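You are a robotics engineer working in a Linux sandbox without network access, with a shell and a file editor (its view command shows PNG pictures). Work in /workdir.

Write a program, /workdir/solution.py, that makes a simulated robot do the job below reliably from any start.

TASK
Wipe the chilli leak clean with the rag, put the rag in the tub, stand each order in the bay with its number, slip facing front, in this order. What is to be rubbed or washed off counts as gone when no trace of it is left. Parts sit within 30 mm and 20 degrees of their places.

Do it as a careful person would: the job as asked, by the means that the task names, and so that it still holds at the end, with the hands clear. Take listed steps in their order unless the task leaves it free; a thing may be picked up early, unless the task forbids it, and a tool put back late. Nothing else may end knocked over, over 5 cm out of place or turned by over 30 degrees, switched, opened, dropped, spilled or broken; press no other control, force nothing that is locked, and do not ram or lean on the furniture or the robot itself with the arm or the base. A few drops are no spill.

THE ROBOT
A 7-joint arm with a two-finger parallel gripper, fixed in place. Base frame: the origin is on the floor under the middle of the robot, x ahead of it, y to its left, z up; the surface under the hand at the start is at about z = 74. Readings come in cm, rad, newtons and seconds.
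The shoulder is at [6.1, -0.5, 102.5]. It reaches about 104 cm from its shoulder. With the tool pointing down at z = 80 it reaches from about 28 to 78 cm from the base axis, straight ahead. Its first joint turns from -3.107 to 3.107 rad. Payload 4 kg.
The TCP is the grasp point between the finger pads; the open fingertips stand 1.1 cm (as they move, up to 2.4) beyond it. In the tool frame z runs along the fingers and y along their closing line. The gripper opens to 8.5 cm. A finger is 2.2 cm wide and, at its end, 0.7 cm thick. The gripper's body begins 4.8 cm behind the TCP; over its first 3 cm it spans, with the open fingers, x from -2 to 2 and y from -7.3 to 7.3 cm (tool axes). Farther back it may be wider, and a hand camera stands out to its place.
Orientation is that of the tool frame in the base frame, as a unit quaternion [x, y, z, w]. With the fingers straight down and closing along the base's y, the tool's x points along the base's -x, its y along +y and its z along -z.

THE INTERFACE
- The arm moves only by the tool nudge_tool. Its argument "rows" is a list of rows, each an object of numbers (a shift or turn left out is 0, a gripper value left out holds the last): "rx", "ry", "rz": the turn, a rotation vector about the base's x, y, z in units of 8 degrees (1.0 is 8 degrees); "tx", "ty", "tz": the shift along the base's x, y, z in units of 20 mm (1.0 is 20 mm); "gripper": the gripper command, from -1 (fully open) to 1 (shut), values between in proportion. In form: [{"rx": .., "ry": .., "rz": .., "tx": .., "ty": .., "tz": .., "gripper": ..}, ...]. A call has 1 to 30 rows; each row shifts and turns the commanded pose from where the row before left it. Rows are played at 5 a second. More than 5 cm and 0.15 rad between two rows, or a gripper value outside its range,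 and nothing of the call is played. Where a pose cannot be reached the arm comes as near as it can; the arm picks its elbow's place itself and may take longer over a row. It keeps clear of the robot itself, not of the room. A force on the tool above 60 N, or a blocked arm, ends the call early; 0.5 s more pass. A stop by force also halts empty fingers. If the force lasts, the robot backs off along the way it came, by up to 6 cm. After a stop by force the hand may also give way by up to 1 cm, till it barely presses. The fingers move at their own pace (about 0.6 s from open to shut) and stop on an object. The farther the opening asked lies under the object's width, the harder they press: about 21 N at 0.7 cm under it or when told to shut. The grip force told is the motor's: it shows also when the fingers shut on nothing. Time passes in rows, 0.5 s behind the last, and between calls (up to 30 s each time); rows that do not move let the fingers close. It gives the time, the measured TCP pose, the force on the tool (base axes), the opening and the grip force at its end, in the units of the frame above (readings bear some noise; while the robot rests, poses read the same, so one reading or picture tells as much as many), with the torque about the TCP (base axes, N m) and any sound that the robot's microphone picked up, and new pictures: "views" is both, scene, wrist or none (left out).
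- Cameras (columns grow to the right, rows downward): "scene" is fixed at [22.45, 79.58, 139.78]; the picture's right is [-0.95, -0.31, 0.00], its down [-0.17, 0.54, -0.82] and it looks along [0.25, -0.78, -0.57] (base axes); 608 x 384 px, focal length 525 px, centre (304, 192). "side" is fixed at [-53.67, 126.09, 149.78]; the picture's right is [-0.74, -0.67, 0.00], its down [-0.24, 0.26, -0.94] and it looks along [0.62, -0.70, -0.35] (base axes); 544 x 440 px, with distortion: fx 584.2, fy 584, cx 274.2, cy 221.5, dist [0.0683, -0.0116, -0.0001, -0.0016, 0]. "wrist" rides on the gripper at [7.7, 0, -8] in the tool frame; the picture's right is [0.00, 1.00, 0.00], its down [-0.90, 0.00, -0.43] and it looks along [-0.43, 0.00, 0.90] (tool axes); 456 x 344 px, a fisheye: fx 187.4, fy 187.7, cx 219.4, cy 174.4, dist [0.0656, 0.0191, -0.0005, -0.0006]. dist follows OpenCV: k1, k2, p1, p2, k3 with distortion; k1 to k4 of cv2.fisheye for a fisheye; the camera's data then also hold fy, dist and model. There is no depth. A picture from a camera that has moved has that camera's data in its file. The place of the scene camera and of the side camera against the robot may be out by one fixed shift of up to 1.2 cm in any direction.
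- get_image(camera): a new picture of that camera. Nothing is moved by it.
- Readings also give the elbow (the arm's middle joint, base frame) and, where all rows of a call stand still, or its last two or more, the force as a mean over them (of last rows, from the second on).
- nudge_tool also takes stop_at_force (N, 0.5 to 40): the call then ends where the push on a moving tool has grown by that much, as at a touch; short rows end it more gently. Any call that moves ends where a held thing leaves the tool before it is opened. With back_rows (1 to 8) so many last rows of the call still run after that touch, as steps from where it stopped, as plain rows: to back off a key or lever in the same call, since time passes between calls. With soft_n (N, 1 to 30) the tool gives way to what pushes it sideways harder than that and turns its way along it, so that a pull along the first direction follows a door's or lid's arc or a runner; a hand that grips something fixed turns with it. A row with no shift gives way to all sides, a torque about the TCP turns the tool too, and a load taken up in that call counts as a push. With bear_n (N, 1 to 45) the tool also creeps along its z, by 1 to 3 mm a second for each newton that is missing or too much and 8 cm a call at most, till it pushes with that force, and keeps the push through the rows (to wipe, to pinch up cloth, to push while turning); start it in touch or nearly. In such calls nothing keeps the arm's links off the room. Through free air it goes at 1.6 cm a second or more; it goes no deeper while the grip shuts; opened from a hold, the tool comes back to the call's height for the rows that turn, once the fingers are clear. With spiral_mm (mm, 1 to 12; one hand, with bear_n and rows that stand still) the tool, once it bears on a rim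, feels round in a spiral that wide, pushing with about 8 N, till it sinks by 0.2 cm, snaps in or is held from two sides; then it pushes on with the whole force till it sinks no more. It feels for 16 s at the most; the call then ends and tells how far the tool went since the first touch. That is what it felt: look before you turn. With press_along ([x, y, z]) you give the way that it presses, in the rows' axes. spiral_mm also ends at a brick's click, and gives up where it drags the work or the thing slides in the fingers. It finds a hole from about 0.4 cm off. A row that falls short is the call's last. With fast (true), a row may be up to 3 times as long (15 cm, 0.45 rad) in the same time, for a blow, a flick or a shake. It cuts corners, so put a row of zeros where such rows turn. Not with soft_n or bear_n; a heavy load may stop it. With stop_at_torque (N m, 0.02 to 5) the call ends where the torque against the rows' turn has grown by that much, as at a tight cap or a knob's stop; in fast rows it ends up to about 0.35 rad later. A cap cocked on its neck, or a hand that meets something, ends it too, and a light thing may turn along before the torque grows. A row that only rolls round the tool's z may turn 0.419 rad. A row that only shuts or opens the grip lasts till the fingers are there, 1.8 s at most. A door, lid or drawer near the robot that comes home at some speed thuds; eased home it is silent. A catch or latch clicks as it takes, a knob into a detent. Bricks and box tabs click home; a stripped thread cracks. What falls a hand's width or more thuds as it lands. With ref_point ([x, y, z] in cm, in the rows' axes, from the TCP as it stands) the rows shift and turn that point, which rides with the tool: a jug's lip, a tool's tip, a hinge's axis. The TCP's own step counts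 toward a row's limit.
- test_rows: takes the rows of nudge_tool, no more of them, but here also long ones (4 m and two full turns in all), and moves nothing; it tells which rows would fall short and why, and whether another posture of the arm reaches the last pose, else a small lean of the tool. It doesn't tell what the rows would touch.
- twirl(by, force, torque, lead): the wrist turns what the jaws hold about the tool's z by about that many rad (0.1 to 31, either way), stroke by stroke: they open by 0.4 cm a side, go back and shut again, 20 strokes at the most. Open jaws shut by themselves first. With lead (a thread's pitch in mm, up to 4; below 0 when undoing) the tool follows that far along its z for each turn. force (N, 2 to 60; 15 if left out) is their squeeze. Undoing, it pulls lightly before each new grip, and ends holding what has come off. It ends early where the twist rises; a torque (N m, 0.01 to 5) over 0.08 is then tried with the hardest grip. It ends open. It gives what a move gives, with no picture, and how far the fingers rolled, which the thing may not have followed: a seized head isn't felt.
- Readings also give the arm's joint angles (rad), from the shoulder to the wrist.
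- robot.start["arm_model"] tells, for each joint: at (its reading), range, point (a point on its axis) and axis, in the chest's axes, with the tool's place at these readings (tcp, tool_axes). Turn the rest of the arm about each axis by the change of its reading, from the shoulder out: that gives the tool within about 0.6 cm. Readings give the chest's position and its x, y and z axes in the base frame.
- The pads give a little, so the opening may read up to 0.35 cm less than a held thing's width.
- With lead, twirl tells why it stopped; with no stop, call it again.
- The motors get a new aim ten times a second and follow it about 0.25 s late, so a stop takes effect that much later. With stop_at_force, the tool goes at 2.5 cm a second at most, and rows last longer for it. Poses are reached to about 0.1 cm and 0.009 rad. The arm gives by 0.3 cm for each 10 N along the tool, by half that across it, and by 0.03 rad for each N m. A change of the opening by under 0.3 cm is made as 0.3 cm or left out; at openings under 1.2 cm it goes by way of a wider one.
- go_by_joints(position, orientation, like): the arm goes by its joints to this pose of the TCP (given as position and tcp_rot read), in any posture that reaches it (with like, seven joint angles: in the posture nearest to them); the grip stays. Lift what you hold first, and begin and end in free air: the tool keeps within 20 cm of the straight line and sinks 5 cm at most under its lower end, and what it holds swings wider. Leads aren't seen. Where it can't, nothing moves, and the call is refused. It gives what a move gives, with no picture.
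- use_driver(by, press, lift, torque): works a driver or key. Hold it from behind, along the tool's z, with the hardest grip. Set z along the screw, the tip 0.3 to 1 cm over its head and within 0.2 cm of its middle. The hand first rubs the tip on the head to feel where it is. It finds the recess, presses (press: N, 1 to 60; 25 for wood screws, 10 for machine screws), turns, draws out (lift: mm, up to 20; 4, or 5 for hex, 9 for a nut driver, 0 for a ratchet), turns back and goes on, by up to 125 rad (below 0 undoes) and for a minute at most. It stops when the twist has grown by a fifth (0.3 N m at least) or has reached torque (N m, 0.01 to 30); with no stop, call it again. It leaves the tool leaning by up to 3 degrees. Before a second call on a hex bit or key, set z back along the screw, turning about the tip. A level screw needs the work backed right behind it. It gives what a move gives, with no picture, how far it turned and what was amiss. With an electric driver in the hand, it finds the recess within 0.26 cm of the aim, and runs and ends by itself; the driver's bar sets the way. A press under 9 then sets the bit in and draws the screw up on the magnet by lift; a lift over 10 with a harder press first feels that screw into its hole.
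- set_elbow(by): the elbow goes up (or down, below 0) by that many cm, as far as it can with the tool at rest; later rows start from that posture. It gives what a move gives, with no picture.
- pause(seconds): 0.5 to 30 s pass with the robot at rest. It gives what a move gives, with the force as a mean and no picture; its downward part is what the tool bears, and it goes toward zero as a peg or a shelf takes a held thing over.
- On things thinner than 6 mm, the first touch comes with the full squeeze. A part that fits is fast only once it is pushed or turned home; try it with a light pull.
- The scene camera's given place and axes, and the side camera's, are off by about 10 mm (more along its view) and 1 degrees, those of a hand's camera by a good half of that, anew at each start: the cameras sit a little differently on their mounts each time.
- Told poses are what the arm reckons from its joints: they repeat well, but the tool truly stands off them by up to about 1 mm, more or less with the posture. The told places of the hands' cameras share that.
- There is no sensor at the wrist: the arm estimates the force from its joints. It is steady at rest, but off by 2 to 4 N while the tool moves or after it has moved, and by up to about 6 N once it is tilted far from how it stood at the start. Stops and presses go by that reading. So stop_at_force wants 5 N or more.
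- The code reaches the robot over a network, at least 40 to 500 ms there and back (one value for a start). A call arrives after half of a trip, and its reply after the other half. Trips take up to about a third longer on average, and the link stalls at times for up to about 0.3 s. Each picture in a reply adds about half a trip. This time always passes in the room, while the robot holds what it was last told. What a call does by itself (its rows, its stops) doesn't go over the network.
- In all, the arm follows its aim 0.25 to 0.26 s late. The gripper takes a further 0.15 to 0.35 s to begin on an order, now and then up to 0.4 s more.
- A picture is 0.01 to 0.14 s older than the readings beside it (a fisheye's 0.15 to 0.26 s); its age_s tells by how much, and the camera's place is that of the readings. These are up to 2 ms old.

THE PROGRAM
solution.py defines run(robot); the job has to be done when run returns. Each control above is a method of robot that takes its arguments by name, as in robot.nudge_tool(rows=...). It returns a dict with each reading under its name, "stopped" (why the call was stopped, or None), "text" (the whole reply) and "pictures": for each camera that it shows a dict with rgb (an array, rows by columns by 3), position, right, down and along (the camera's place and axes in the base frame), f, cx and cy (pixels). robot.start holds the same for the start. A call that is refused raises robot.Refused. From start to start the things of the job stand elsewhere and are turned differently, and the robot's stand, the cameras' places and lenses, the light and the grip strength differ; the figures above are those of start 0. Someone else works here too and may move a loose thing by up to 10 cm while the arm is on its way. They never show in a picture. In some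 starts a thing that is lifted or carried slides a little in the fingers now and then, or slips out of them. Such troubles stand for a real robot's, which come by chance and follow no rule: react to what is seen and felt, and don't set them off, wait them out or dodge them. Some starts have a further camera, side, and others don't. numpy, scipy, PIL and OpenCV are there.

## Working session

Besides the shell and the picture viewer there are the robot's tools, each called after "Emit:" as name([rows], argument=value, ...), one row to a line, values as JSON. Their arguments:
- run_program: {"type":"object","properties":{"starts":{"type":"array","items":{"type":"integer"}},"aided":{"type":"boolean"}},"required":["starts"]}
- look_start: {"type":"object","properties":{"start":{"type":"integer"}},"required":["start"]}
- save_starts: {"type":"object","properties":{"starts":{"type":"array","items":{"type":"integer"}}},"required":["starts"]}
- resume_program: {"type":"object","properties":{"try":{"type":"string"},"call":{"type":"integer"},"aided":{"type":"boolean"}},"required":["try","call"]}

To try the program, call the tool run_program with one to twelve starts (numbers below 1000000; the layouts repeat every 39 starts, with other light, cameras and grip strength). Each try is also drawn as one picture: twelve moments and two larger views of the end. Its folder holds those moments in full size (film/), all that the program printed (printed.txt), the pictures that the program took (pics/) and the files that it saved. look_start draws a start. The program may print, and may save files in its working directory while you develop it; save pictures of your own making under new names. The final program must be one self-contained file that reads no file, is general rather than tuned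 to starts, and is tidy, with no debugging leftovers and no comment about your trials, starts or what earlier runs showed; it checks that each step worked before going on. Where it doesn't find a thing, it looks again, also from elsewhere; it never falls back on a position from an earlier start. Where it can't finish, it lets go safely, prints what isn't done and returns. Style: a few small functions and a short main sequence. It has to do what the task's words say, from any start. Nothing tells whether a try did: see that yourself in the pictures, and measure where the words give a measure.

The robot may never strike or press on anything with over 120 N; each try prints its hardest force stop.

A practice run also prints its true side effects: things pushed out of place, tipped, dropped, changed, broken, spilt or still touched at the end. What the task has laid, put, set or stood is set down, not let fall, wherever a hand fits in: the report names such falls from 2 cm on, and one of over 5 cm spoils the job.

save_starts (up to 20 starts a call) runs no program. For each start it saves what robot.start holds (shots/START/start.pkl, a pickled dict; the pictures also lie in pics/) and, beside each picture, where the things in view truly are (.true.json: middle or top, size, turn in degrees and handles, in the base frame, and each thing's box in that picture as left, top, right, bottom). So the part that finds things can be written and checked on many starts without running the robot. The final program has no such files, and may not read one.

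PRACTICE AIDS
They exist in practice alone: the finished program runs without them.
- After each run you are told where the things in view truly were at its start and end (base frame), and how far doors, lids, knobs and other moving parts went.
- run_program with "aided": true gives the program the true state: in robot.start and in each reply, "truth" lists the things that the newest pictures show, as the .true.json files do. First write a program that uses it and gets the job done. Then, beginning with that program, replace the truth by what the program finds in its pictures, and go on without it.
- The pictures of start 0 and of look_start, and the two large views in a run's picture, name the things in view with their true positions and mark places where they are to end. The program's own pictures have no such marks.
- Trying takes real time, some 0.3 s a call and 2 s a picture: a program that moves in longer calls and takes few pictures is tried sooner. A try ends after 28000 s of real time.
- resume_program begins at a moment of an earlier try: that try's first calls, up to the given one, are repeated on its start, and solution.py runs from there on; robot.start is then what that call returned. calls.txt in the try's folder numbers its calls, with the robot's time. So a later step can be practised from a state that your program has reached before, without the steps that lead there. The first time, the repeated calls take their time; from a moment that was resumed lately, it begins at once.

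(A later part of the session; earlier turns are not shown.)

Emit:
run_program(starts=[1,2,3,5,9,11,15,24,30,34,35,38], aided=true)

```text
start 1: the program ran to its end; ended at 22 s after 18 calls; force stops 0; side effects: none; picture: runs/007_start1/film.png
truly, at the start (base frame, cm): rag middle [52.0, 17.1, 75.2], its own corners [[47.5, 23.6, 74.3], [47.0, 22.4, 74.9], [44.8, 21.9, 74.3], [46.2, 23.1, 75.8]], 31% lying open; chilli leak middle [69.4, -3.8, 77.8], turned -90.0 degrees; tub top [51.8, -26.5, 74.4], turned -90.0 degrees; order eleven bag middle [69.8, -16.2, 86.8], turned 14.0 degrees; order twelve bag middle [67.4, -28.1, 86.8], turned 170.0 degrees; order thirteen bag middle [71.2, 18.9, 86.8], turned -84.0 degrees; order fourteen bag middle [71.1, -6.7, 86.8], turned 162.0 degrees; order fifteen bag middle [71.3, 3.8, 86.8], turned -89.0 degrees; cleaner bottle middle [38.5, 53.0, 81.0], turned 0.0 degrees
truly, at the end (base frame, cm): rag middle [52.0, 17.1, 75.2], its own corners [[47.5, 23.6, 74.3], [47.0, 22.4, 74.9], [44.8, 21.9, 74.3], [46.2, 23.1, 75.8]], 31% lying open; chilli leak middle [69.4, -3.8, 77.8], turned -90.0 degrees; tub top [51.8, -26.5, 74.4], turned -90.0 degrees; order eleven bag middle [69.8, -16.2, 86.8], turned 14.0 degrees; order twelve bag middle [67.4, -28.1, 86.8], turned 170.0 degrees; order thirteen bag middle [71.2, 18.9, 86.8], turned -84.0 degrees; order fourteen bag middle [71.1, -6.7, 86.8], turned 162.0 degrees; order fifteen bag middle [71.3, 3.8, 86.8], turned -89.0 degrees; tub middle [51.8, -26.5, 75.8], turned -90.0 degrees
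[0.529, 0.161, -0.143, 1.382, 0.023, 1.599, 2.471]
None [0.047, 0.387, 0.262, 1.141, -0.101, 1.623, 1.831] [-1.7980000e+01 -1.0000000e-02  1.1206000e+02  9.3972156e+01
  7.8191658e-02] 4.6
run [-24.7 -18.2 100.9  15.   40. ] err [-0.  -0.1 -0.1  0.3  0.1] None F [0.5, 0.3, -0.7] w 8.53 q [-0.57  0.26  0.46  1.97 -1.    0.98  1.87] el 143.11 t 7.9
run [-24.7  -0.2 100.9  15.   40. ] err [-0.   0.1  0.  -0.3 -0.3] None F [1.1, 0.3, 0.0] w 8.53 q [-0.23 -0.03  0.22  2.28 -0.95  0.52  1.46] el 144.5 t 10.0
run [-24.8  18.  100.9   0.   40. ] err [ 0.1 -0.1  0.1 -0.3  0.1] None F [1.6, 0.9, -1.0] w 8.53 q [-1.22 -0.17 -1.58  2.23  0.37  0.28 -0.74] el 143.89 t 13.8
run [-10.4  26.  102.3   0.   15. ] err [-0.   0.1 -0.2  0.2 -0.1] None F [0.1, 0.3, 0.0] w 8.53 q [-2.34 -0.6  -2.38  1.27 -0.39  1.16 -0.07] el 136.91 t 16.1
run [-10.4   9.  102.3   0.   15. ] err [-0.  -0.   0.1  0.2  0.2] None F [0.8, 0.2, -0.3] w 8.53 q [-2.64 -0.49 -2.39  1.44 -0.42  1.09  0.3 ] el 139.5 t 17.8
run [-10.4  -9.  102.3   0.   15. ] err [ 0.  -0.   0.  -0.   0.1] None F [0.2, 0.9, -0.1] w 8.53 q [-2.95 -0.58 -2.22  1.36 -0.64  1.22  0.76] el 137.3 t 19.6
run [-10.4 -26.  102.3   0.   15. ] err [0.1 6.6 0.  0.2 0.1] None F [0.4, 0.7, -0.2] w 8.53 q [-3.06 -0.95 -1.6   1.2  -1.21  1.66  1.14] el 126.6 t 21.8

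start 2: the program ran to its end; ended at 28 s after 18 calls; force stops 0; side effects: none; picture: runs/007_start2/film.png
truly, at the start (base frame, cm): rag middle [42.0, 17.1, 75.2], its own corners [[37.5, 23.6, 74.3], [37.0, 22.5, 74.9], [34.8, 22.0, 74.3], [36.2, 23.1, 75.8]], 31% lying open; chilli leak middle [59.4, -3.8, 77.8], turned -90.0 degrees; tub top [41.8, -26.5, 74.4], turned -90.0 degrees; order eleven bag middle [61.2, -11.8, 86.8], turned -169.0 degrees; order twelve bag middle [58.4, -30.7, 86.8], turned -1.0 degrees; order thirteen bag middle [61.0, 20.0, 86.8], turned -87.0 degrees; order fourteen bag middle [59.4, -2.2, 86.8], turned -2.0 degrees; order fifteen bag middle [60.2, 8.6, 86.8], turned -86.0 degrees; tub middle [41.8, -26.5, 75.8], turned -90.0 degrees
truly, at the end (base frame, cm): rag middle [42.0, 17.1, 75.2], its own corners [[37.5, 23.6, 74.3], [37.0, 22.5, 74.9], [34.8, 22.0, 74.3], [36.2, 23.1, 75.8]], 31% lying open; chilli leak middle [59.4, -3.8, 77.8], turned -90.0 degrees; tub top [41.8, -26.5, 74.4], turned -90.0 degrees; order eleven bag middle [61.2, -11.8, 86.8], turned -169.0 degrees; order twelve bag middle [58.4, -30.7, 86.8], turned -1.0 degrees; order thirteen bag middle [61.0, 20.0, 86.8], turned -87.0 degrees; order fourteen bag middle [59.4, -2.2, 86.8], turned -2.0 degrees; order fifteen bag middle [60.2, 8.6, 86.8], turned -86.0 degrees; cleaner bottle middle [28.5, 53.0, 81.0], turned 0.0 degrees
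[-2.37, -0.579, -1.419, 1.363, -0.595, 1.824, -2.33]
None [-0.278, 0.147, -0.168, 1.464, 0.024, 1.532, -1.768] [-1.80200000e+01  3.00000000e-02  1.12000000e+02 -1.07658747e+02
 -2.48825178e-02] 8.5
run [-24.7  18.2 100.9 -15.   40. ] err [-0.   0.1  0.   0.1  0.3] None F [2.4, -0.9, 1.8] w 8.51 q [ 0.29 -0.07 -0.68  2.31  0.88  0.85 -1.83] el 144.41 t 12.5
run [-25.2   1.2 101.  -45.   35. ] err [ 0.1 -0.1 -0.  -0.4 -0.5] None F [0.0, 2.2, 1.7] w 8.51 q [ 0.05 -0.16 -0.33  2.31  0.69  0.86 -1.61] el 144.0 t 14.7
run [-24.7 -17.8 100.9 -15.   40. ] err [0.  0.  0.1 0.4 0.4] None F [-0.6, 3.1, 3.8] w 8.51 q [ 0.6  -0.52  1.15  2.37  0.63  0.37 -0.1 ] el 139.2 t 17.9
run [-10.2 -24.6 102.3 -15.   15. ] err [ 0.   0.  -0.  -0.1 -0. ] None F [-1.3, 1.4, 0.9] w 8.51 q [ 1.77 -0.63  1.94  1.5   0.63  1.15 -0.13] el 136.8 t 20.4
run [-10.2  -7.6 102.3 -15.   15. ] err [-0.  -0.1  0.  -0.1  0.1] None F [-2.0, 1.5, 2.6] w 8.51 q [ 1.93 -0.43  1.89  1.74  0.55  1.04 -0.45] el 141.0 t 23.1
run [-10.2  10.4 102.3 -15.   15. ] err [-0.   0.   0.  -0.2 -0. ] None F [-1.6, 0.4, 1.3] w 8.51 q [ 2.43 -0.37  1.97  1.76  0.57  1.08 -0.9 ] el 141.89 t 25.4
run [-10.2  27.4 102.3 -15.   15. ] err [ 0.1  0.1 -0.1 -0.2 -0.1] None F [0.1, 0.1, -0.4] w 8.51 q [ 3.02 -0.52  2.1   1.56  0.72  1.26 -1.31] el 139.31 t 27.3

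start 3: the program ran to its end; ended at 29 s after 18 calls; force stops 0; side effects: none; picture: runs/007_start3/film.png
truly, at the start (base frame, cm): rag middle [52.0, 22.1, 75.2], its own corners [[47.5, 28.6, 74.3], [47.0, 27.5, 74.9], [44.8, 27.0, 74.3], [46.2, 28.1, 75.8]], 31% lying open; chilli leak middle [69.4, 1.2, 77.8], turned -90.0 degrees; tub top [51.8, -21.5, 74.4], turned -90.0 degrees; order eleven bag middle [68.9, -13.2, 86.8], turned 154.0 degrees; order twelve bag middle [71.0, -25.0, 86.8], turned -95.0 degrees; order thirteen bag middle [71.0, 25.9, 86.8], turned 101.0 degrees; order fourteen bag middle [70.2, -1.1, 86.8], turned 58.0 degrees; order fifteen bag middle [71.0, 12.5, 86.8], turned -85.0 degrees
truly, at the end (base frame, cm): rag middle [52.0, 22.1, 75.2], its own corners [[47.5, 28.6, 74.3], [47.0, 27.5, 74.9], [44.8, 27.0, 74.3], [46.2, 28.1, 75.8]], 31% lying open; chilli leak middle [69.4, 1.2, 77.8], turned -90.0 degrees; tub top [51.8, -21.5, 74.4], turned -90.0 degrees; order eleven bag middle [68.9, -13.2, 86.8], turned 154.0 degrees; order twelve bag middle [71.0, -25.0, 86.8], turned -95.0 degrees; order thirteen bag middle [71.0, 25.9, 86.8], turned 101.0 degrees; order fourteen bag middle [70.2, -1.1, 86.8], turned 58.0 degrees; order fifteen bag middle [71.0, 12.5, 86.8], turned -85.0 degrees; tub middle [51.8, -21.5, 75.8], turned -90.0 degrees
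[-0.44, 0.3, -1.084, 1.363, 0.267, 1.63, 2.534]
None [0.101, 0.377, 0.173, 1.155, -0.068, 1.614, 1.806] [-1.80000000e+01  3.00000000e-02  1.11950000e+02  1.00227189e+02
  2.34992632e-01] 6.2
run [-24.7 -18.2 100.9  15.   40. ] err [-0.1  0.   0.  -0.3 -0.1] None F [-0.1, 2.6, 0.9] w 8.51 q [-0.48  0.16  0.41  2.09 -0.99  0.86  1.8 ] el 144.0 t 10.2
run [-24.7  -0.2 100.9  15.   40. ] err [ 0.1 -0.1  0.   0.3 -0.1] None F [-1.4, 0.6, 2.7] w 8.51 q [-0.15 -0.06  0.11  2.32 -0.91  0.42  1.29] el 144.5 t 12.9
run [-24.8  18.  100.9   0.   40. ] err [ 0.1 -0.   0.  -0.3 -0.1] None F [-0.8, 0.9, 1.5] w 8.51 q [-1.34 -0.25 -1.79  2.16  0.3   0.33 -0.79] el 143.11 t 16.9
run [-10.4  26.  102.3   0.   15. ] err [-0.1  0.2  0.1  0.1  0.2] None F [-1.8, 1.3, -0.5] w 8.51 q [-2.3  -0.64 -2.42  1.18 -0.36  1.2  -0.19] el 135.99 t 20.1
run [-10.4   9.  102.3   0.   15. ] err [ 0.1 -0.1 -0.1  0.  -0.2] None F [-1.9, 0.6, 0.7] w 8.51 q [-2.56 -0.51 -2.41  1.41 -0.38  1.1   0.17] el 139.09 t 22.8
run [-10.4  -9.  102.3   0.   15. ] err [-0.   0.   0.1  0.   0.1] None F [-0.5, 1.9, 1.2] w 8.51 q [-2.87 -0.53 -2.3   1.41 -0.55  1.16  0.62] el 138.6 t 24.8
run [-10.4 -26.  102.3   0.   15. ] err [ 0.   1.5 -0.1 -0.1  0.1] None F [-0.5, 0.0, 1.0] w 8.51 q [-3.06 -0.97 -1.56  1.2  -1.25  1.68  1.15] el 125.88 t 28.3

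start 5: the program ran to its end; ended at 28 s after 18 calls; force stops 0; side effects: none; picture: runs/007_start5/film.png
truly, at the start (base frame, cm): rag middle [37.0, 27.1, 75.2], its own corners [[32.5, 33.6, 74.3], [32.0, 32.5, 74.9], [29.8, 32.0, 74.3], [31.2, 33.1, 75.8]], 31% lying open; chilli leak middle [54.4, 6.2, 77.8], turned -90.0 degrees; tub top [36.8, -16.5, 74.4], turned -90.0 degrees; order eleven bag middle [56.9, -8.9, 86.8], turned -89.0 degrees; order twelve bag middle [54.6, -21.8, 86.8], turned 38.0 degrees; order thirteen bag middle [56.5, 28.8, 86.8], turned -78.0 degrees; order fourteen bag middle [55.1, 4.0, 86.8], turned -83.0 degrees; order fifteen bag middle [55.4, 16.8, 86.8], turned -81.0 degrees; tub middle [36.8, -16.5, 75.8], turned -90.0 degrees
truly, at the end (base frame, cm): rag middle [37.0, 27.1, 75.2], its own corners [[32.5, 33.6, 74.3], [32.0, 32.5, 74.9], [29.8, 32.0, 74.3], [31.2, 33.1, 75.8]], 31% lying open; chilli leak middle [54.4, 6.2, 77.8], turned -90.0 degrees; tub top [36.8, -16.5, 74.4], turned -90.0 degrees; order eleven bag middle [56.9, -8.9, 86.8], turned -89.0 degrees; order twelve bag middle [54.6, -21.8, 86.8], turned 38.0 degrees; order thirteen bag middle [56.5, 28.8, 86.8], turned -78.0 degrees; order fourteen bag middle [55.1, 4.0, 86.8], turned -83.0 degrees; order fifteen bag middle [55.4, 16.8, 86.8], turned -81.0 degrees; tub middle [36.8, -16.5, 75.8], turned -90.0 degrees
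[-0.635, 0.332, -1.171, 1.36, 0.305, 1.644, 2.649]
None [-0.002, 0.028, -0.157, 1.595, 0.003, 1.52, 1.744] [-18.04         0.         111.96       108.80470005   0.1599042 ] 5.5
run [-22.  -25.4 104.  105.    0. ] err [ 0.1  0.1  0.1  0.2 -0.3] None F [-0.2, -1.7, 1.6] w 8.51 q [-0.32  0.1   0.35  1.78 -0.04  1.26  2.51] el 144.31 t 8.3
run [-22.   -7.4 104.  105.    0. ] err [ 0.1 -0.2 -0.   0.1 -0. ] None F [-0.1, -2.0, 1.9] w 8.51 q [-0.03 -0.04  0.06  1.92  0.    1.26  1.92] el 144.51 t 10.7
run [-24.8  18.  100.9   0.   40. ] err [-0.2  0.1  0.  -0.   0.2] None F [1.8, -2.3, -0.9] w 8.51 q [-0.37 -0.24 -1.45  2.25  0.63  0.68 -1.57] el 143.2 t 19.6
run [-10.4  26.  102.3   0.   15. ] err [ 0.   0.1 -0.1 -0.2 -0.1] None F [0.5, -0.8, -0.2] w 8.51 q [-1.86 -0.46 -2.29  1.51 -0.24  1.09 -0.44] el 139.89 t 22.0
run [-10.4   9.  102.3   0.   15. ] err [-0.  -0.   0.  -0.1 -0.1] None F [0.5, -0.8, -0.7] w 8.51 q [-2.02 -0.21 -2.22  1.81 -0.14  0.95 -0.17] el 143.54 t 24.4
run [-10.4  -9.  102.3   0.   15. ] err [ 0.1 -0.   0.1  0.   0.1] None F [1.1, -0.6, 0.2] w 8.51 q [-2.42 -0.15 -2.1   1.88 -0.26  0.95  0.43] el 144.0 t 26.1
run [-10.4 -26.  102.3   0.   15. ] err [ 0.  -0.1 -0.1  0.2 -0.1] None F [0.9, -0.5, -0.6] w 8.51 q [-2.97 -0.37 -2.04  1.71 -0.59  1.14  1.1 ] el 141.51 t 27.8

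start 9: the program ran to its end; ended at 25 s after 18 calls; force stops 0; side effects: none; picture: runs/007_start9/film.png
truly, at the start (base frame, cm): rag middle [42.0, 37.1, 75.2], its own corners [[37.5, 43.6, 74.3], [37.0, 42.5, 74.9], [34.8, 42.0, 74.3], [36.2, 43.1, 75.8]], 31% lying open; chilli leak middle [59.4, 16.2, 77.8], turned -90.0 degrees; tub top [41.8, -6.5, 74.4], turned -90.0 degrees; order eleven bag middle [59.5, 0.4, 86.8], turned 0.0 degrees; order twelve bag middle [58.8, -11.4, 86.8], turned -169.0 degrees; order thirteen bag middle [57.3, 38.0, 86.8], turned 15.0 degrees; order fourteen bag middle [60.8, 12.3, 86.8], turned -85.0 degrees; order fifteen bag middle [61.9, 26.9, 86.8], turned 87.0 degrees; tub middle [41.8, -6.5, 75.8], turned -90.0 degrees
truly, at the end (base frame, cm): rag middle [42.0, 37.1, 75.2], its own corners [[37.5, 43.6, 74.3], [37.0, 42.5, 74.9], [34.8, 42.0, 74.3], [36.2, 43.1, 75.8]], 31% lying open; chilli leak middle [59.4, 16.2, 77.8], turned -90.0 degrees; tub top [41.8, -6.5, 74.4], turned -90.0 degrees; order eleven bag middle [59.5, 0.4, 86.8], turned 0.0 degrees; order twelve bag middle [58.8, -11.4, 86.8], turned -169.0 degrees; order thirteen bag middle [57.3, 38.0, 86.8], turned 15.0 degrees; order fourteen bag middle [60.8, 12.3, 86.8], turned -85.0 degrees; order fifteen bag middle [61.9, 26.9, 86.8], turned 87.0 degrees; cleaner bottle middle [28.5, 73.0, 81.0], turned 0.0 degrees
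[0.063, 0.154, 0.382, 1.396, -0.058, 1.6, -2.826]
None [0.354, 0.201, -0.035, 1.396, 0.009, 1.541, -1.751] [-1.80300000e+01  0.00000000e+00  1.11960000e+02 -7.79821086e+01
 -5.51530190e-02] 6.3
run [-24.7  18.2 100.9 -15.   40. ] err [-0.   0.   0.1 -0.1 -0.1] None F [1.9, -1.3, -2.6] w 8.51 q [ 1.06  0.36 -0.3   1.81  0.88  1.2  -2.04] el 141.99 t 9.6
run [-24.7   0.2 100.9 -15.   40. ] err [-0. -0. -0.  0. -0.] None F [1.5, -1.9, -1.6] w 8.51 q [ 0.85 -0.02 -0.22  2.28  0.9   0.91 -1.91] el 144.51 t 12.1
run [-25.2 -16.8 101.  -45.   35. ] err [ 0.  -0.   0.  -0.1  0.1] None F [1.1, -1.3, -2.2] w 8.51 q [ 0.59 -0.13  0.03  2.31  0.76  0.97 -1.79] el 144.19 t 14.5
run [ -8.8 -22.2 102.3 -45.   15. ] err [ 0.   0.  -0.   0.   0.1] None F [0.1, -1.9, -1.5] w 8.51 q [ 0.17  0.27  0.27  1.66  0.12  1.02 -0.75] el 143.02 t 17.1
run [ -8.8  -5.2 102.3 -45.   15. ] err [ 0.1 -0.1  0.1  0.1  0.1] None F [-0.5, -0.3, -1.5] w 8.51 q [ 0.5   0.33  0.19  1.58  0.19  1.13 -1.18] el 142.29 t 19.9
run [ -8.8  12.8 102.3 -45.   15. ] err [-0.1  0.1 -0.  -0.1 -0.2] None F [1.1, -1.8, -2.6] w 8.51 q [ 0.77  0.55  0.14  1.23  0.19  1.34 -1.48] el 138.41 t 22.3
run [ -8.8  29.8 102.3 -45.   15. ] err [ 0.1 -0.  -0.1  0.1 -0.2] None F [0.2, -1.7, -1.9] w 8.51 q [ 0.92  0.93  0.14  0.5   0.15  1.73 -1.6 ] el 127.7 t 24.6

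start 11: the program ran to its end; ended at 29 s after 18 calls; force stops 0; side effects: none; picture: runs/007_start11/film.png
truly, at the start (base frame, cm): rag middle [48.8, -3.5, 75.2], its own corners [[50.2, 4.3, 74.3], [49.1, 3.8, 74.9], [47.2, 5.1, 74.3], [49.0, 4.9, 75.8]], 31% lying open; chilli leak middle [46.4, -30.5, 77.8], turned -135.0 degrees; tub top [17.9, -34.2, 74.4], turned -135.0 degrees; order eleven bag middle [38.4, -41.8, 86.8], turned -136.0 degrees; order twelve bag middle [29.6, -50.0, 86.8], turned -142.0 degrees; order thirteen bag middle [64.5, -11.3, 86.8], turned -34.0 degrees; order fourteen bag middle [47.4, -33.5, 86.8], turned -139.0 degrees; order fifteen bag middle [55.8, -24.0, 86.8], turned -125.0 degrees; tub middle [17.9, -34.2, 75.8], turned -135.0 degrees
truly, at the end (base frame, cm): rag middle [48.8, -3.5, 75.2], its own corners [[50.2, 4.3, 74.3], [49.1, 3.8, 74.9], [47.2, 5.1, 74.3], [49.0, 4.9, 75.8]], 31% lying open; chilli leak middle [46.4, -30.5, 77.8], turned -135.0 degrees; tub top [17.9, -34.2, 74.4], turned -135.0 degrees; order eleven bag middle [38.4, -41.8, 86.8], turned -136.0 degrees; order twelve bag middle [29.6, -50.0, 86.8], turned -142.0 degrees; order thirteen bag middle [64.5, -11.3, 86.8], turned -34.0 degrees; order fourteen bag middle [47.4, -33.5, 86.8], turned -139.0 degrees; order fifteen bag middle [55.8, -24.0, 86.8], turned -125.0 degrees
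[-1.169, 0.155, 0.019, 1.384, -0.003, 1.599, -1.955]
None [-0.833, 0.073, -0.239, 1.548, 0.021, 1.518, -1.765] [-1.80119484e+01  3.32738110e-02  1.12000000e+02 -9.02271076e+01
  8.72498743e-02] 4.7
run [-24.7  18.2 100.9 -15.   40. ] err [-0.1 -0.   0.1 -0.1 -0.2] None F [-2.6, 1.3, 0.4] w 8.52 q [-0.04  0.18 -0.64  2.09  0.89  1.17 -2.12] el 143.91 t 8.5
run [-25.5   0.9 101.  -30.   35. ] err [ 0.1  0.1  0.  -0.   0.3] None F [-2.6, -0.5, 0.4] w 8.52 q [-0.29 -0.18 -0.38  2.33  0.67  0.97 -1.79] el 143.9 t 11.4
run [-24.7 -18.4 100.9  30.   40. ] err [-0.  -0.1 -0.   0.1 -0.1] None F [-0.5, 0.9, -1.1] w 8.52 q [ 0.67 -1.54  0.53  2.26  0.98  1.61 -0.3 ] el 104.21 t 18.2
run [ -9.6 -28.7 102.3  30.   15. ] err [ 0.  -0.1 -0.   0.1 -0.2] None F [-0.2, 1.4, -1.9] w 8.52 q [ 1.01 -1.21  1.09  1.56  1.14  1.77  0.12] el 117.91 t 20.6
run [ -9.6 -11.7 102.3  30.   15. ] err [ 0.  -0.1  0.  -0.2 -0. ] None F [-1.8, 1.0, -0.7] w 8.52 q [ 1.21 -1.07  1.1   1.8   1.04  1.6  -0.33] el 123.09 t 23.6
run [ -9.6   6.3 102.3  30.   15. ] err [-0.   0.1 -0.  -0.1 -0.1] None F [-0.7, 0.5, -2.1] w 8.52 q [ 1.61 -0.89  1.27  1.82  1.01  1.44 -0.69] el 129.4 t 26.1
run [ -9.6  23.3 102.3  30.   15. ] err [-0.   0.   0.   0.3  0.4] None F [-1.8, 0.3, -0.6] w 8.52 q [ 2.12 -0.84  1.5   1.61  1.05  1.42 -0.9 ] el 130.91 t 28.7

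start 15: the program ran to its end; ended at 29 s after 18 calls; force stops 0; side effects: none; picture: runs/007_start15/film.png
truly, at the start (base frame, cm): rag middle [48.8, -10.6, 75.2], its own corners [[50.2, -2.8, 74.3], [49.1, -3.2, 74.9], [47.2, -2.0, 74.3], [49.0, -2.2, 75.8]], 31% lying open; chilli leak middle [46.4, -37.6, 77.8], turned -135.0 degrees; tub top [17.9, -41.2, 74.4], turned -135.0 degrees; order eleven bag middle [38.7, -46.7, 86.8], turned -136.0 degrees; order twelve bag middle [31.8, -55.4, 86.8], turned 135.0 degrees; order thirteen bag middle [64.3, -21.9, 86.8], turned -132.0 degrees; order fourteen bag middle [47.9, -39.1, 86.8], turned -143.0 degrees; order fifteen bag middle [56.3, -30.3, 86.8], turned -128.0 degrees; cleaner bottle middle [64.7, 24.4, 81.0], turned -45.0 degrees
truly, at the end (base frame, cm): rag middle [48.8, -10.6, 75.2], its own corners [[50.2, -2.8, 74.3], [49.1, -3.2, 74.9], [47.2, -2.0, 74.3], [49.0, -2.2, 75.8]], 31% lying open; chilli leak middle [46.4, -37.6, 77.8], turned -135.0 degrees; tub top [17.9, -41.2, 74.4], turned -135.0 degrees; order eleven bag middle [38.7, -46.7, 86.8], turned -136.0 degrees; order twelve bag middle [31.8, -55.4, 86.8], turned 135.0 degrees; order thirteen bag middle [64.3, -21.9, 86.8], turned -132.0 degrees; order fourteen bag middle [47.9, -39.1, 86.8], turned -143.0 degrees; order fifteen bag middle [56.3, -30.3, 86.8], turned -128.0 degrees; tub middle [17.9, -41.2, 75.8], turned -135.0 degrees
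[2.149, -0.698, 1.283, 1.414, 0.702, 1.874, 2.443]
None [-0.737, 0.176, 0.037, 1.424, -0.002, 1.543, 1.756] [-1.79765931e+01 -3.03657993e-02  1.12030000e+02  1.01205457e+02
 -2.02186635e-01] 10.6
run [-24.7 -18.2 100.9  15.   40. ] err [-0.  -0.   0.1 -0.   0.3] None F [-0.5, 1.0, -0.3] w 8.51 q [-1.34  0.03  0.53  2.23 -0.92  0.94  1.93] el 144.48 t 14.7
run [-25.5  -0.9 101.   30.   35. ] err [-0.1  0.  -0.  -0.2  0. ] None F [-2.5, 0.8, -0.1] w 8.51 q [-1.16 -0.2   0.12  2.35 -0.73  0.77  1.49] el 143.72 t 17.0
run [-24.8  18.  100.9   0.   40. ] err [ 0.1 -0.  -0.1  0.  -0.1] None F [-1.0, 1.1, -0.1] w 8.51 q [-1.74 -0.76 -1.12  2.28 -0.87  0.64  0.27] el 132.59 t 19.8
run [-10.4  26.  102.3   0.   15. ] err [-0.  -0.1  0.   0.  -0.2] None F [-2.2, 0.6, -0.7] w 8.51 q [-2.64 -0.77 -1.7   1.43 -0.79  1.33  0.09] el 132.21 t 22.0
run [-10.4   9.  102.3   0.   15. ] err [-0.1 -0.  -0.   0.1 -0.1] None F [-1.6, -0.7, 0.2] w 8.51 q [-2.83 -0.61 -1.67  1.66 -0.73  1.21  0.47] el 136.7 t 24.3
run [-10.4  -9.  102.3   0.   15. ] err [0.1 6.7 0.1 0.3 0.2] None F [-2.5, 0.5, -0.1] w 8.51 q [-3.07 -0.64 -1.58  1.7  -0.84  1.28  0.82] el 135.9 t 26.6
run [-10.4 -26.  102.3   0.   15. ] err [ 0.1 23.7  0.1  0.1  0.4] None F [-2.1, 0.2, -0.6] w 8.51 q [-3.06 -0.67 -1.53  1.7  -0.87  1.31  0.86] el 135.11 t 28.2

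start 24: the program ran to its end; ended at 22 s after 18 calls; force stops 0; side effects: none; picture: runs/007_start24/film.png
truly, at the start (base frame, cm): rag middle [52.0, 17.1, 75.2], its own corners [[47.5, 23.6, 74.3], [47.0, 22.5, 74.9], [44.8, 22.0, 74.3], [46.2, 23.1, 75.8]], 31% lying open; chilli leak middle [69.4, -3.8, 77.8], turned -90.0 degrees; tub top [51.8, -26.5, 74.4], turned -90.0 degrees; order eleven bag middle [70.0, -20.1, 86.8], turned -84.0 degrees; order twelve bag middle [68.3, -32.0, 86.8], turned -98.0 degrees; order thirteen bag middle [68.4, 19.5, 86.8], turned 175.0 degrees; order fourteen bag middle [71.3, -1.0, 86.8], turned -89.0 degrees; order fifteen bag middle [68.3, 10.1, 86.8], turned -173.0 degrees; tub middle [51.8, -26.5, 75.8], turned -90.0 degrees
truly, at the end (base frame, cm): rag middle [52.0, 17.1, 75.2], its own corners [[47.5, 23.6, 74.3], [47.0, 22.5, 74.9], [44.8, 22.0, 74.3], [46.2, 23.1, 75.8]], 31% lying open; chilli leak middle [69.4, -3.8, 77.8], turned -90.0 degrees; tub top [51.8, -26.5, 74.4], turned -90.0 degrees; order eleven bag middle [70.0, -20.1, 86.8], turned -84.0 degrees; order twelve bag middle [68.3, -32.0, 86.8], turned -98.0 degrees; order thirteen bag middle [68.4, 19.5, 86.8], turned 175.0 degrees; order fourteen bag middle [71.3, -1.0, 86.8], turned -89.0 degrees; order fifteen bag middle [68.3, 10.1, 86.8], turned -173.0 degrees
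[0.204, 0.159, 0.421, 1.393, -0.065, 1.606, -2.934]
None [0.03, 0.384, 0.227, 1.148, -0.084, 1.616, -1.676] [-1.79600000e+01  2.00000000e-02  1.11930000e+02 -1.06260237e+02
 -2.29182666e-02] 6.0
run [-24.7  18.2 100.9 -15.   40. ] err [-0.   0.1  0.   0.2  0.2] None F [0.8, -1.4, -1.7] w 8.51 q [ 0.63  0.09 -0.1   2.16  0.98  0.72 -1.69] el 144.38 t 9.5
run [-24.7  -0.2 100.9  15.   40. ] err [ 0.  -0.2 -0.   0.2 -0.1] None F [0.0, -1.9, -2.5] w 8.51 q [ 1.23 -0.47  1.31  2.3   0.48  0.35  0.06] el 140.29 t 12.2
run [-24.7 -18.2 100.9  15.   40. ] err [ 0.1  0.2  0.  -0.4 -0. ] None F [0.1, -1.5, -2.6] w 8.51 q [ 1.22 -0.83  1.49  2.    0.6   0.67  0.38] el 131.38 t 14.4
run [-10.2 -27.4 102.3  15.   15. ] err [-0.1 -0.2 -0.1  0.  -0.1] None F [-0.9, 0.0, 0.2] w 8.51 q [ 2.04 -0.92  1.94  0.99  0.72  1.43  0.47] el 128.59 t 16.8
run [-10.2 -10.4 102.3  15.   15. ] err [-0.1  0.1 -0.  -0.2 -0.1] None F [-0.1, -0.9, -0.4] w 8.51 q [ 2.14 -0.74  1.92  1.36  0.66  1.24  0.1 ] el 133.99 t 18.2
run [-10.2   7.6 102.3  15.   15. ] err [ 0.1 -0.1  0.   0.4  0.3] None F [-0.2, -1.5, -1.3] w 8.51 q [ 2.44 -0.65  1.96  1.46  0.66  1.17 -0.24] el 136.32 t 20.4
run [-10.2  24.6 102.3  15.   15. ] err [ 0.   0.1 -0.1 -0.2 -0.1] None F [0.0, -1.4, 0.1] w 8.51 q [ 2.9  -0.67  2.09  1.35  0.72  1.22 -0.56] el 135.69 t 21.9

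start 30: the program ran to its end; ended at 31 s after 18 calls; force stops 0; side effects: none; picture: runs/007_start30/film.png
truly, at the start (base frame, cm): rag middle [37.0, 27.1, 75.2], its own corners [[32.5, 33.6, 74.3], [32.0, 32.4, 74.9], [29.8, 31.9, 74.3], [31.2, 33.1, 75.8]], 31% lying open; chilli leak middle [54.4, 6.2, 77.8], turned -90.0 degrees; tub top [36.8, -16.5, 74.4], turned -90.0 degrees; order eleven bag middle [55.5, -6.0, 86.8], turned 15.0 degrees; order twelve bag middle [55.7, -17.4, 86.8], turned -9.0 degrees; order thirteen bag middle [55.2, 31.6, 86.8], turned 137.0 degrees; order fourteen bag middle [55.7, 6.0, 86.8], turned -159.0 degrees; order fifteen bag middle [55.6, 19.0, 86.8], turned -83.0 degrees; cleaner bottle middle [23.5, 63.0, 81.0], turned 0.0 degrees
truly, at the end (base frame, cm): rag middle [37.0, 27.1, 75.2], its own corners [[32.5, 33.6, 74.3], [32.0, 32.4, 74.9], [29.8, 31.9, 74.3], [31.2, 33.1, 75.8]], 31% lying open; tub top [36.8, -16.5, 74.4], turned -90.0 degrees; order eleven bag middle [55.5, -6.0, 86.8], turned 15.0 degrees; order twelve bag middle [55.7, -17.4, 86.8], turned -9.0 degrees; order thirteen bag middle [55.2, 31.6, 86.8], turned 137.0 degrees; order fourteen bag middle [55.7, 6.0, 86.8], turned -159.0 degrees; order fifteen bag middle [55.6, 19.0, 86.8], turned -83.0 degrees; tub middle [36.8, -16.5, 75.8], turned -90.0 degrees
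[0.969, 0.157, -0.052, 1.384, 0.009, 1.599, 2.122]
None [0.257, 0.021, 0.11, 1.602, -0.005, 1.518, 1.752] [-17.98         0.         111.97       108.71156297   0.15983257] 5.3
run [-22.  -25.4 104.  105.    0. ] err [ 0.1  0.1 -0.   0.3  0. ] None F [-1.1, 2.5, -0.3] w 8.52 q [-0.19  0.11  0.49  1.78 -0.05  1.27  2.54] el 144.3 t 8.5
run [-22.   -7.4 104.  105.    0. ] err [ 0.  -0.2  0.  -0.3 -0.2] None F [0.4, 1.2, -0.4] w 8.52 q [ 0.11 -0.05  0.19  1.93  0.01  1.26  1.91] el 144.49 t 11.3
run [-24.8  18.  100.9   0.   40. ] err [ 0.1  0.  -0.1  0.2  0.1] None F [-1.4, 2.0, -0.2] w 8.52 q [ 0.83  0.   -0.5   2.26  0.9   0.92 -1.91] el 144.6 t 20.2
run [-10.4  26.  102.3   0.   15. ] err [-0.2  0.1  0.1 -0.1 -0.3] None F [-0.3, 1.7, 0.0] w 8.52 q [ 0.39  0.41 -0.57  1.52  0.46  1.15 -1.07] el 141.19 t 23.2
run [-10.4   9.  102.3   0.   15. ] err [0.1 0.1 0.  0.1 0.3] None F [-1.2, 1.9, 1.0] w 8.52 q [-0.04  0.17 -0.53  1.82  0.25  0.96 -0.6 ] el 144.0 t 26.0
run [-10.4  -9.  102.3   0.   15. ] err [-0.  -0.  -0.1 -0.3 -0.2] None F [-0.3, 1.6, -0.5] w 8.52 q [-0.44  0.09 -0.33  1.89 -0.01  0.91  0.12] el 144.4 t 28.2
run [-10.4 -26.  102.3   0.   15. ] err [ 0.   0.   0.  -0.1 -0.1] None F [-0.8, 2.1, 0.2] w 8.52 q [-0.79  0.22 -0.25  1.72 -0.1   0.98  0.6 ] el 143.52 t 30.2

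start 34: the program ran to its end; ended at 21 s after 18 calls; force stops 0; side effects: none; picture: runs/007_start34/film.png
truly, at the start (base frame, cm): rag middle [45.3, -7.1, 75.2], its own corners [[46.7, 0.8, 74.3], [45.6, 0.3, 74.9], [43.7, 1.5, 74.3], [45.5, 1.3, 75.8]], 31% lying open; chilli leak middle [42.9, -34.1, 77.8], turned -135.0 degrees; tub top [14.4, -37.7, 74.4], turned -135.0 degrees; order eleven bag middle [33.9, -43.7, 86.8], turned -128.0 degrees; order twelve bag middle [23.7, -53.8, 86.8], turned 86.0 degrees; order thirteen bag middle [60.4, -17.1, 86.8], turned -68.0 degrees; order fourteen bag middle [42.8, -31.7, 86.8], turned -118.0 degrees; order fifteen bag middle [54.4, -24.7, 86.8], turned -34.0 degrees; tub middle [14.4, -37.7, 75.8], turned -135.0 degrees
truly, at the end (base frame, cm): rag middle [45.3, -7.1, 75.2], its own corners [[46.7, 0.8, 74.3], [45.6, 0.3, 74.9], [43.7, 1.5, 74.3], [45.5, 1.3, 75.8]], 31% lying open; chilli leak middle [42.9, -34.1, 77.8], turned -135.0 degrees; tub top [14.4, -37.7, 74.4], turned -135.0 degrees; order eleven bag middle [33.9, -43.7, 86.8], turned -128.0 degrees; order twelve bag middle [23.7, -53.8, 86.8], turned 86.0 degrees; order thirteen bag middle [60.4, -17.1, 86.8], turned -68.0 degrees; order fourteen bag middle [42.8, -31.7, 86.8], turned -118.0 degrees; order fifteen bag middle [54.4, -24.7, 86.8], turned -34.0 degrees; cleaner bottle middle [61.2, 27.9, 81.0], turned -45.0 degrees
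[-1.274, 0.152, 0.03, 1.389, -0.003, 1.597, -1.838]
None [-0.953, 0.065, -0.202, 1.557, 0.012, 1.524, -1.756] [-1.80048773e+01  4.03448789e-02  1.12030000e+02 -9.86374620e+01
  0.00000000e+00] 3.6
run [-24.7  18.2 100.9 -15.   40. ] err [-0.  -0.   0.  -0.2  0. ] None F [-0.6, -1.5, 1.0] w 8.5 q [-0.26  0.06 -0.75  2.21  0.88  1.07 -2.06] el 144.5 t 7.3
run [-24.5   0.5 100.9 -45.   40. ] err [0.1 0.1 0.  0.3 0. ] None F [1.8, -0.6, -0.1] w 8.5 q [-0.48 -0.1  -0.49  2.34  0.77  1.05 -2.03] el 144.31 t 9.7
run [-24.7 -18.2 100.9  15.   40. ] err [  0.2  12.5   0.  -40.3   0.2] None F [-0.1, -1.1, 0.4] w 8.5 q [-0.4  -0.41  0.01  2.53  0.85  0.69 -1.4 ] el 141.01 t 12.1
run [ -9.6 -23.3 102.3 -30.   15. ] err [ 0.  -0.  -0.  -0.2 -0.5] None F [-0.1, 0.1, 0.1] w 8.5 q [-0.52  0.36  1.03  1.7  -0.41  1.03  0.35] el 141.69 t 15.1
run [ -9.6  -6.3 102.3 -30.   15. ] err [-0.  -0.   0.  -0.1  0.3] None F [1.4, 1.1, -0.5] w 8.5 q [ 0.09  0.22  1.11  1.84 -0.14  0.95 -0.25] el 143.41 t 16.7
run [ -9.6  11.7 102.3 -30.   15. ] err [-0.   0.  -0.   0.1  0.1] None F [-0.3, -0.1, 0.3] w 8.5 q [ 0.44  0.32  1.04  1.74 -0.12  1.04 -0.7 ] el 142.2 t 19.3
run [ -9.6  28.7 102.3 -30.   15. ] err [ 0.1 -0.  -0.   0.   0.3] None F [0.6, 0.2, 0.5] w 8.5 q [ 0.53  0.56  0.94  1.41 -0.23  1.24 -0.95] el 137.81 t 21.0

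start 35: the program ran to its end; ended at 29 s after 18 calls; force stops 0; side effects: none; picture: runs/007_start35/film.png
truly, at the start (base frame, cm): rag middle [37.0, 27.1, 75.2], its own corners [[32.5, 33.6, 74.3], [32.0, 32.5, 74.9], [29.8, 32.0, 74.3], [31.2, 33.1, 75.8]], 31% lying open; chilli leak middle [54.4, 6.2, 77.8], turned -90.0 degrees; tub top [36.8, -16.5, 74.4], turned -90.0 degrees; order eleven bag middle [54.9, -7.5, 86.8], turned -85.0 degrees; order twelve bag middle [56.0, -20.0, 86.8], turned -95.0 degrees; order thirteen bag middle [54.7, 30.5, 86.8], turned -177.0 degrees; order fourteen bag middle [56.3, 6.2, 86.8], turned -87.0 degrees; order fifteen bag middle [53.5, 16.4, 86.8], turned 173.0 degrees; tub middle [36.8, -16.5, 75.8], turned -90.0 degrees
truly, at the end (base frame, cm): rag middle [37.0, 27.1, 75.2], its own corners [[32.5, 33.6, 74.3], [32.0, 32.5, 74.9], [29.8, 32.0, 74.3], [31.2, 33.1, 75.8]], 31% lying open; chilli leak middle [54.4, 6.2, 77.8], turned -90.0 degrees; tub top [36.8, -16.5, 74.4], turned -90.0 degrees; order eleven bag middle [54.9, -7.5, 86.8], turned -85.0 degrees; order twelve bag middle [56.0, -20.0, 86.8], turned -95.0 degrees; order thirteen bag middle [54.7, 30.5, 86.8], turned -177.0 degrees; order fourteen bag middle [56.3, 6.2, 86.8], turned -87.0 degrees; order fifteen bag middle [53.5, 16.4, 86.8], turned 173.0 degrees; tub middle [36.8, -16.5, 75.8], turned -90.0 degrees
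[2.037, -0.677, 1.306, 1.415, 0.684, 1.855, 2.567]
None [0.304, 0.016, 0.157, 1.606, -0.002, 1.517, 1.754] [-1.80300000e+01 -3.00000000e-02  1.11990000e+02  1.08964841e+02
 -1.19958017e-01] 7.3
run [-22.  -25.4 104.  105.    0. ] err [ 0.1  0.1  0.  -0.2  0.1] None F [-0.5, 2.6, 2.8] w 8.52 q [-0.15  0.12  0.54  1.77 -0.06  1.28  2.53] el 144.22 t 9.9
run [-22.   -7.4 104.  105.    0. ] err [ 0.1 -0.   0.   0.2  0. ] None F [-1.6, 0.0, 2.7] w 8.52 q [ 0.15 -0.05  0.23  1.93  0.01  1.26  1.92] el 144.5 t 12.2
run [-24.8  18.  100.9   0.   40. ] err [-0.1 -0.   0.   0.2 -0. ] None F [0.7, 1.3, -1.2] w 8.52 q [ 0.86 -0.01 -0.47  2.26  0.9   0.92 -1.91] el 144.51 t 20.7
run [-10.4  26.  102.3   0.   15. ] err [-0.1  0.1  0.1  0.1  0.1] None F [0.4, 0.0, -0.5] w 8.52 q [ 0.42  0.4  -0.52  1.52  0.44  1.13 -1.05] el 141.29 t 23.2
run [-10.4   9.  102.3   0.   15. ] err [ 0.   0.  -0.1  0.1  0.1] None F [-1.0, 1.3, -0.2] w 8.52 q [ 0.    0.16 -0.48  1.82  0.24  0.96 -0.58] el 144.0 t 25.5
run [-10.4  -9.  102.3   0.   15. ] err [-0.  -0.1  0.1 -0.3 -0.1] None F [0.5, 0.4, 2.0] w 8.52 q [-0.39  0.08 -0.27  1.89 -0.02  0.92  0.13] el 144.39 t 27.2
run [-10.4 -26.  102.3   0.   15. ] err [ 0.  -0.  -0.  -0.2 -0.1] None F [-1.1, 0.9, 0.5] w 8.52 q [-0.73  0.22 -0.17  1.73 -0.13  0.98  0.62] el 143.61 t 28.6

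start 38: the program ran to its end; ended at 23 s after 18 calls; force stops 0; side effects: none; picture: runs/007_start38/film.png
truly, at the start (base frame, cm): rag middle [52.0, 32.1, 75.2], its own corners [[47.5, 38.6, 74.3], [47.0, 37.5, 74.9], [44.8, 37.0, 74.3], [46.2, 38.1, 75.8]], 31% lying open; chilli leak middle [69.4, 11.2, 77.8], turned -90.0 degrees; tub top [51.8, -11.5, 74.4], turned -90.0 degrees; order eleven bag middle [71.6, -2.0, 86.8], turned -93.0 degrees; order twelve bag middle [71.6, -16.0, 86.8], turned -79.0 degrees; order thirteen bag middle [70.7, 33.3, 86.8], turned -94.0 degrees; order fourteen bag middle [71.0, 10.0, 86.8], turned -93.0 degrees; order fifteen bag middle [70.1, 21.8, 86.8], turned -85.0 degrees
truly, at the end (base frame, cm): rag middle [52.0, 32.1, 75.2], its own corners [[47.5, 38.6, 74.3], [47.0, 37.5, 74.9], [44.8, 37.0, 74.3], [46.2, 38.1, 75.8]], 31% lying open; chilli leak middle [69.4, 11.2, 77.8], turned -90.0 degrees; tub top [51.8, -11.5, 74.4], turned -90.0 degrees; order eleven bag middle [71.6, -2.0, 86.8], turned -93.0 degrees; order twelve bag middle [71.6, -16.0, 86.8], turned -79.0 degrees; order thirteen bag middle [70.7, 33.3, 86.8], turned -94.0 degrees; order fourteen bag middle [71.0, 10.0, 86.8], turned -93.0 degrees; order fifteen bag middle [70.1, 21.8, 86.8], turned -85.0 degrees; tub middle [51.8, -11.5, 75.8], turned -90.0 degrees
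[0.677, 0.157, -0.019, 1.382, 0.003, 1.6, 2.449]
None [0.361, 0.414, 0.271, 1.103, -0.11, 1.642, 1.836] [-1.79600000e+01 -1.00000000e-02  1.12000000e+02  1.12175529e+02
  2.21330798e-01] 4.4
run [-24.7 -18.2 100.9  15.   40. ] err [-0.1  0.1  0.  -0.2 -0. ] None F [-0.4, -3.4, 1.1] w 8.53 q [-0.05 -0.    0.51  2.26 -0.97  0.6   1.57] el 144.59 t 8.3
run [-24.7   0.2 100.9 -15.   40. ] err [ 0.  -0.  -0.  -0.2 -0.2] None F [0.5, -2.2, -0.4] w 8.53 q [-1.35 -0.23 -1.72  2.18  0.52  0.42 -1.12] el 143.29 t 12.6
run [-24.7  18.2 100.9 -15.   40. ] err [-0.   0.1 -0.1 -0.2 -0.2] None F [0.4, -2.7, 1.5] w 8.53 q [-1.58 -0.44 -2.3   1.82  0.43  0.72 -1.37] el 140.39 t 14.9
run [-10.2  27.4 102.3 -15.   15. ] err [ 0.  -0.1 -0.   0.3  0.3] None F [1.1, -0.4, -0.7] w 8.53 q [-2.34 -0.81 -2.72  0.78 -0.12  1.4  -0.78] el 131.4 t 16.9
run [-10.2  10.4 102.3 -15.   15. ] err [-0.   0.1  0.1 -0.3 -0.1] None F [-0.5, -2.0, -0.2] w 8.53 q [-2.42 -0.59 -2.54  1.23 -0.21  1.18 -0.46] el 137.29 t 19.3
run [-10.2  -7.6 102.3 -15.   15. ] err [-0.  -0.   0.   0.2 -0.1] None F [0.6, -0.4, 1.4] w 8.53 q [-2.68 -0.48 -2.47  1.42 -0.3   1.08 -0.04] el 139.59 t 21.2
run [-10.2 -24.6 102.3 -15.   15. ] err [ 0.1 -0.   0.   0.   0.2] None F [1.2, -2.0, 1.2] w 8.53 q [-2.93 -0.58 -2.24  1.36 -0.56  1.17  0.45] el 137.51 t 23.0
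```

```bash
cd /workdir; python3 - <<'E'
import pickle,cv2,numpy as np
rows=[]
for s in (2,5,9,24,34,38):
    L=pickle.load(open(f'runs/007_start{s}/log.pkl','rb'))
    rows.append(np.hstack([L[i]['rgb'][::-1,::-1,::-1] for i in (1,3,6,7)]))
cv2.imwrite('dev/a.png',np.vstack(rows))
E
```

```text
(no output)
```

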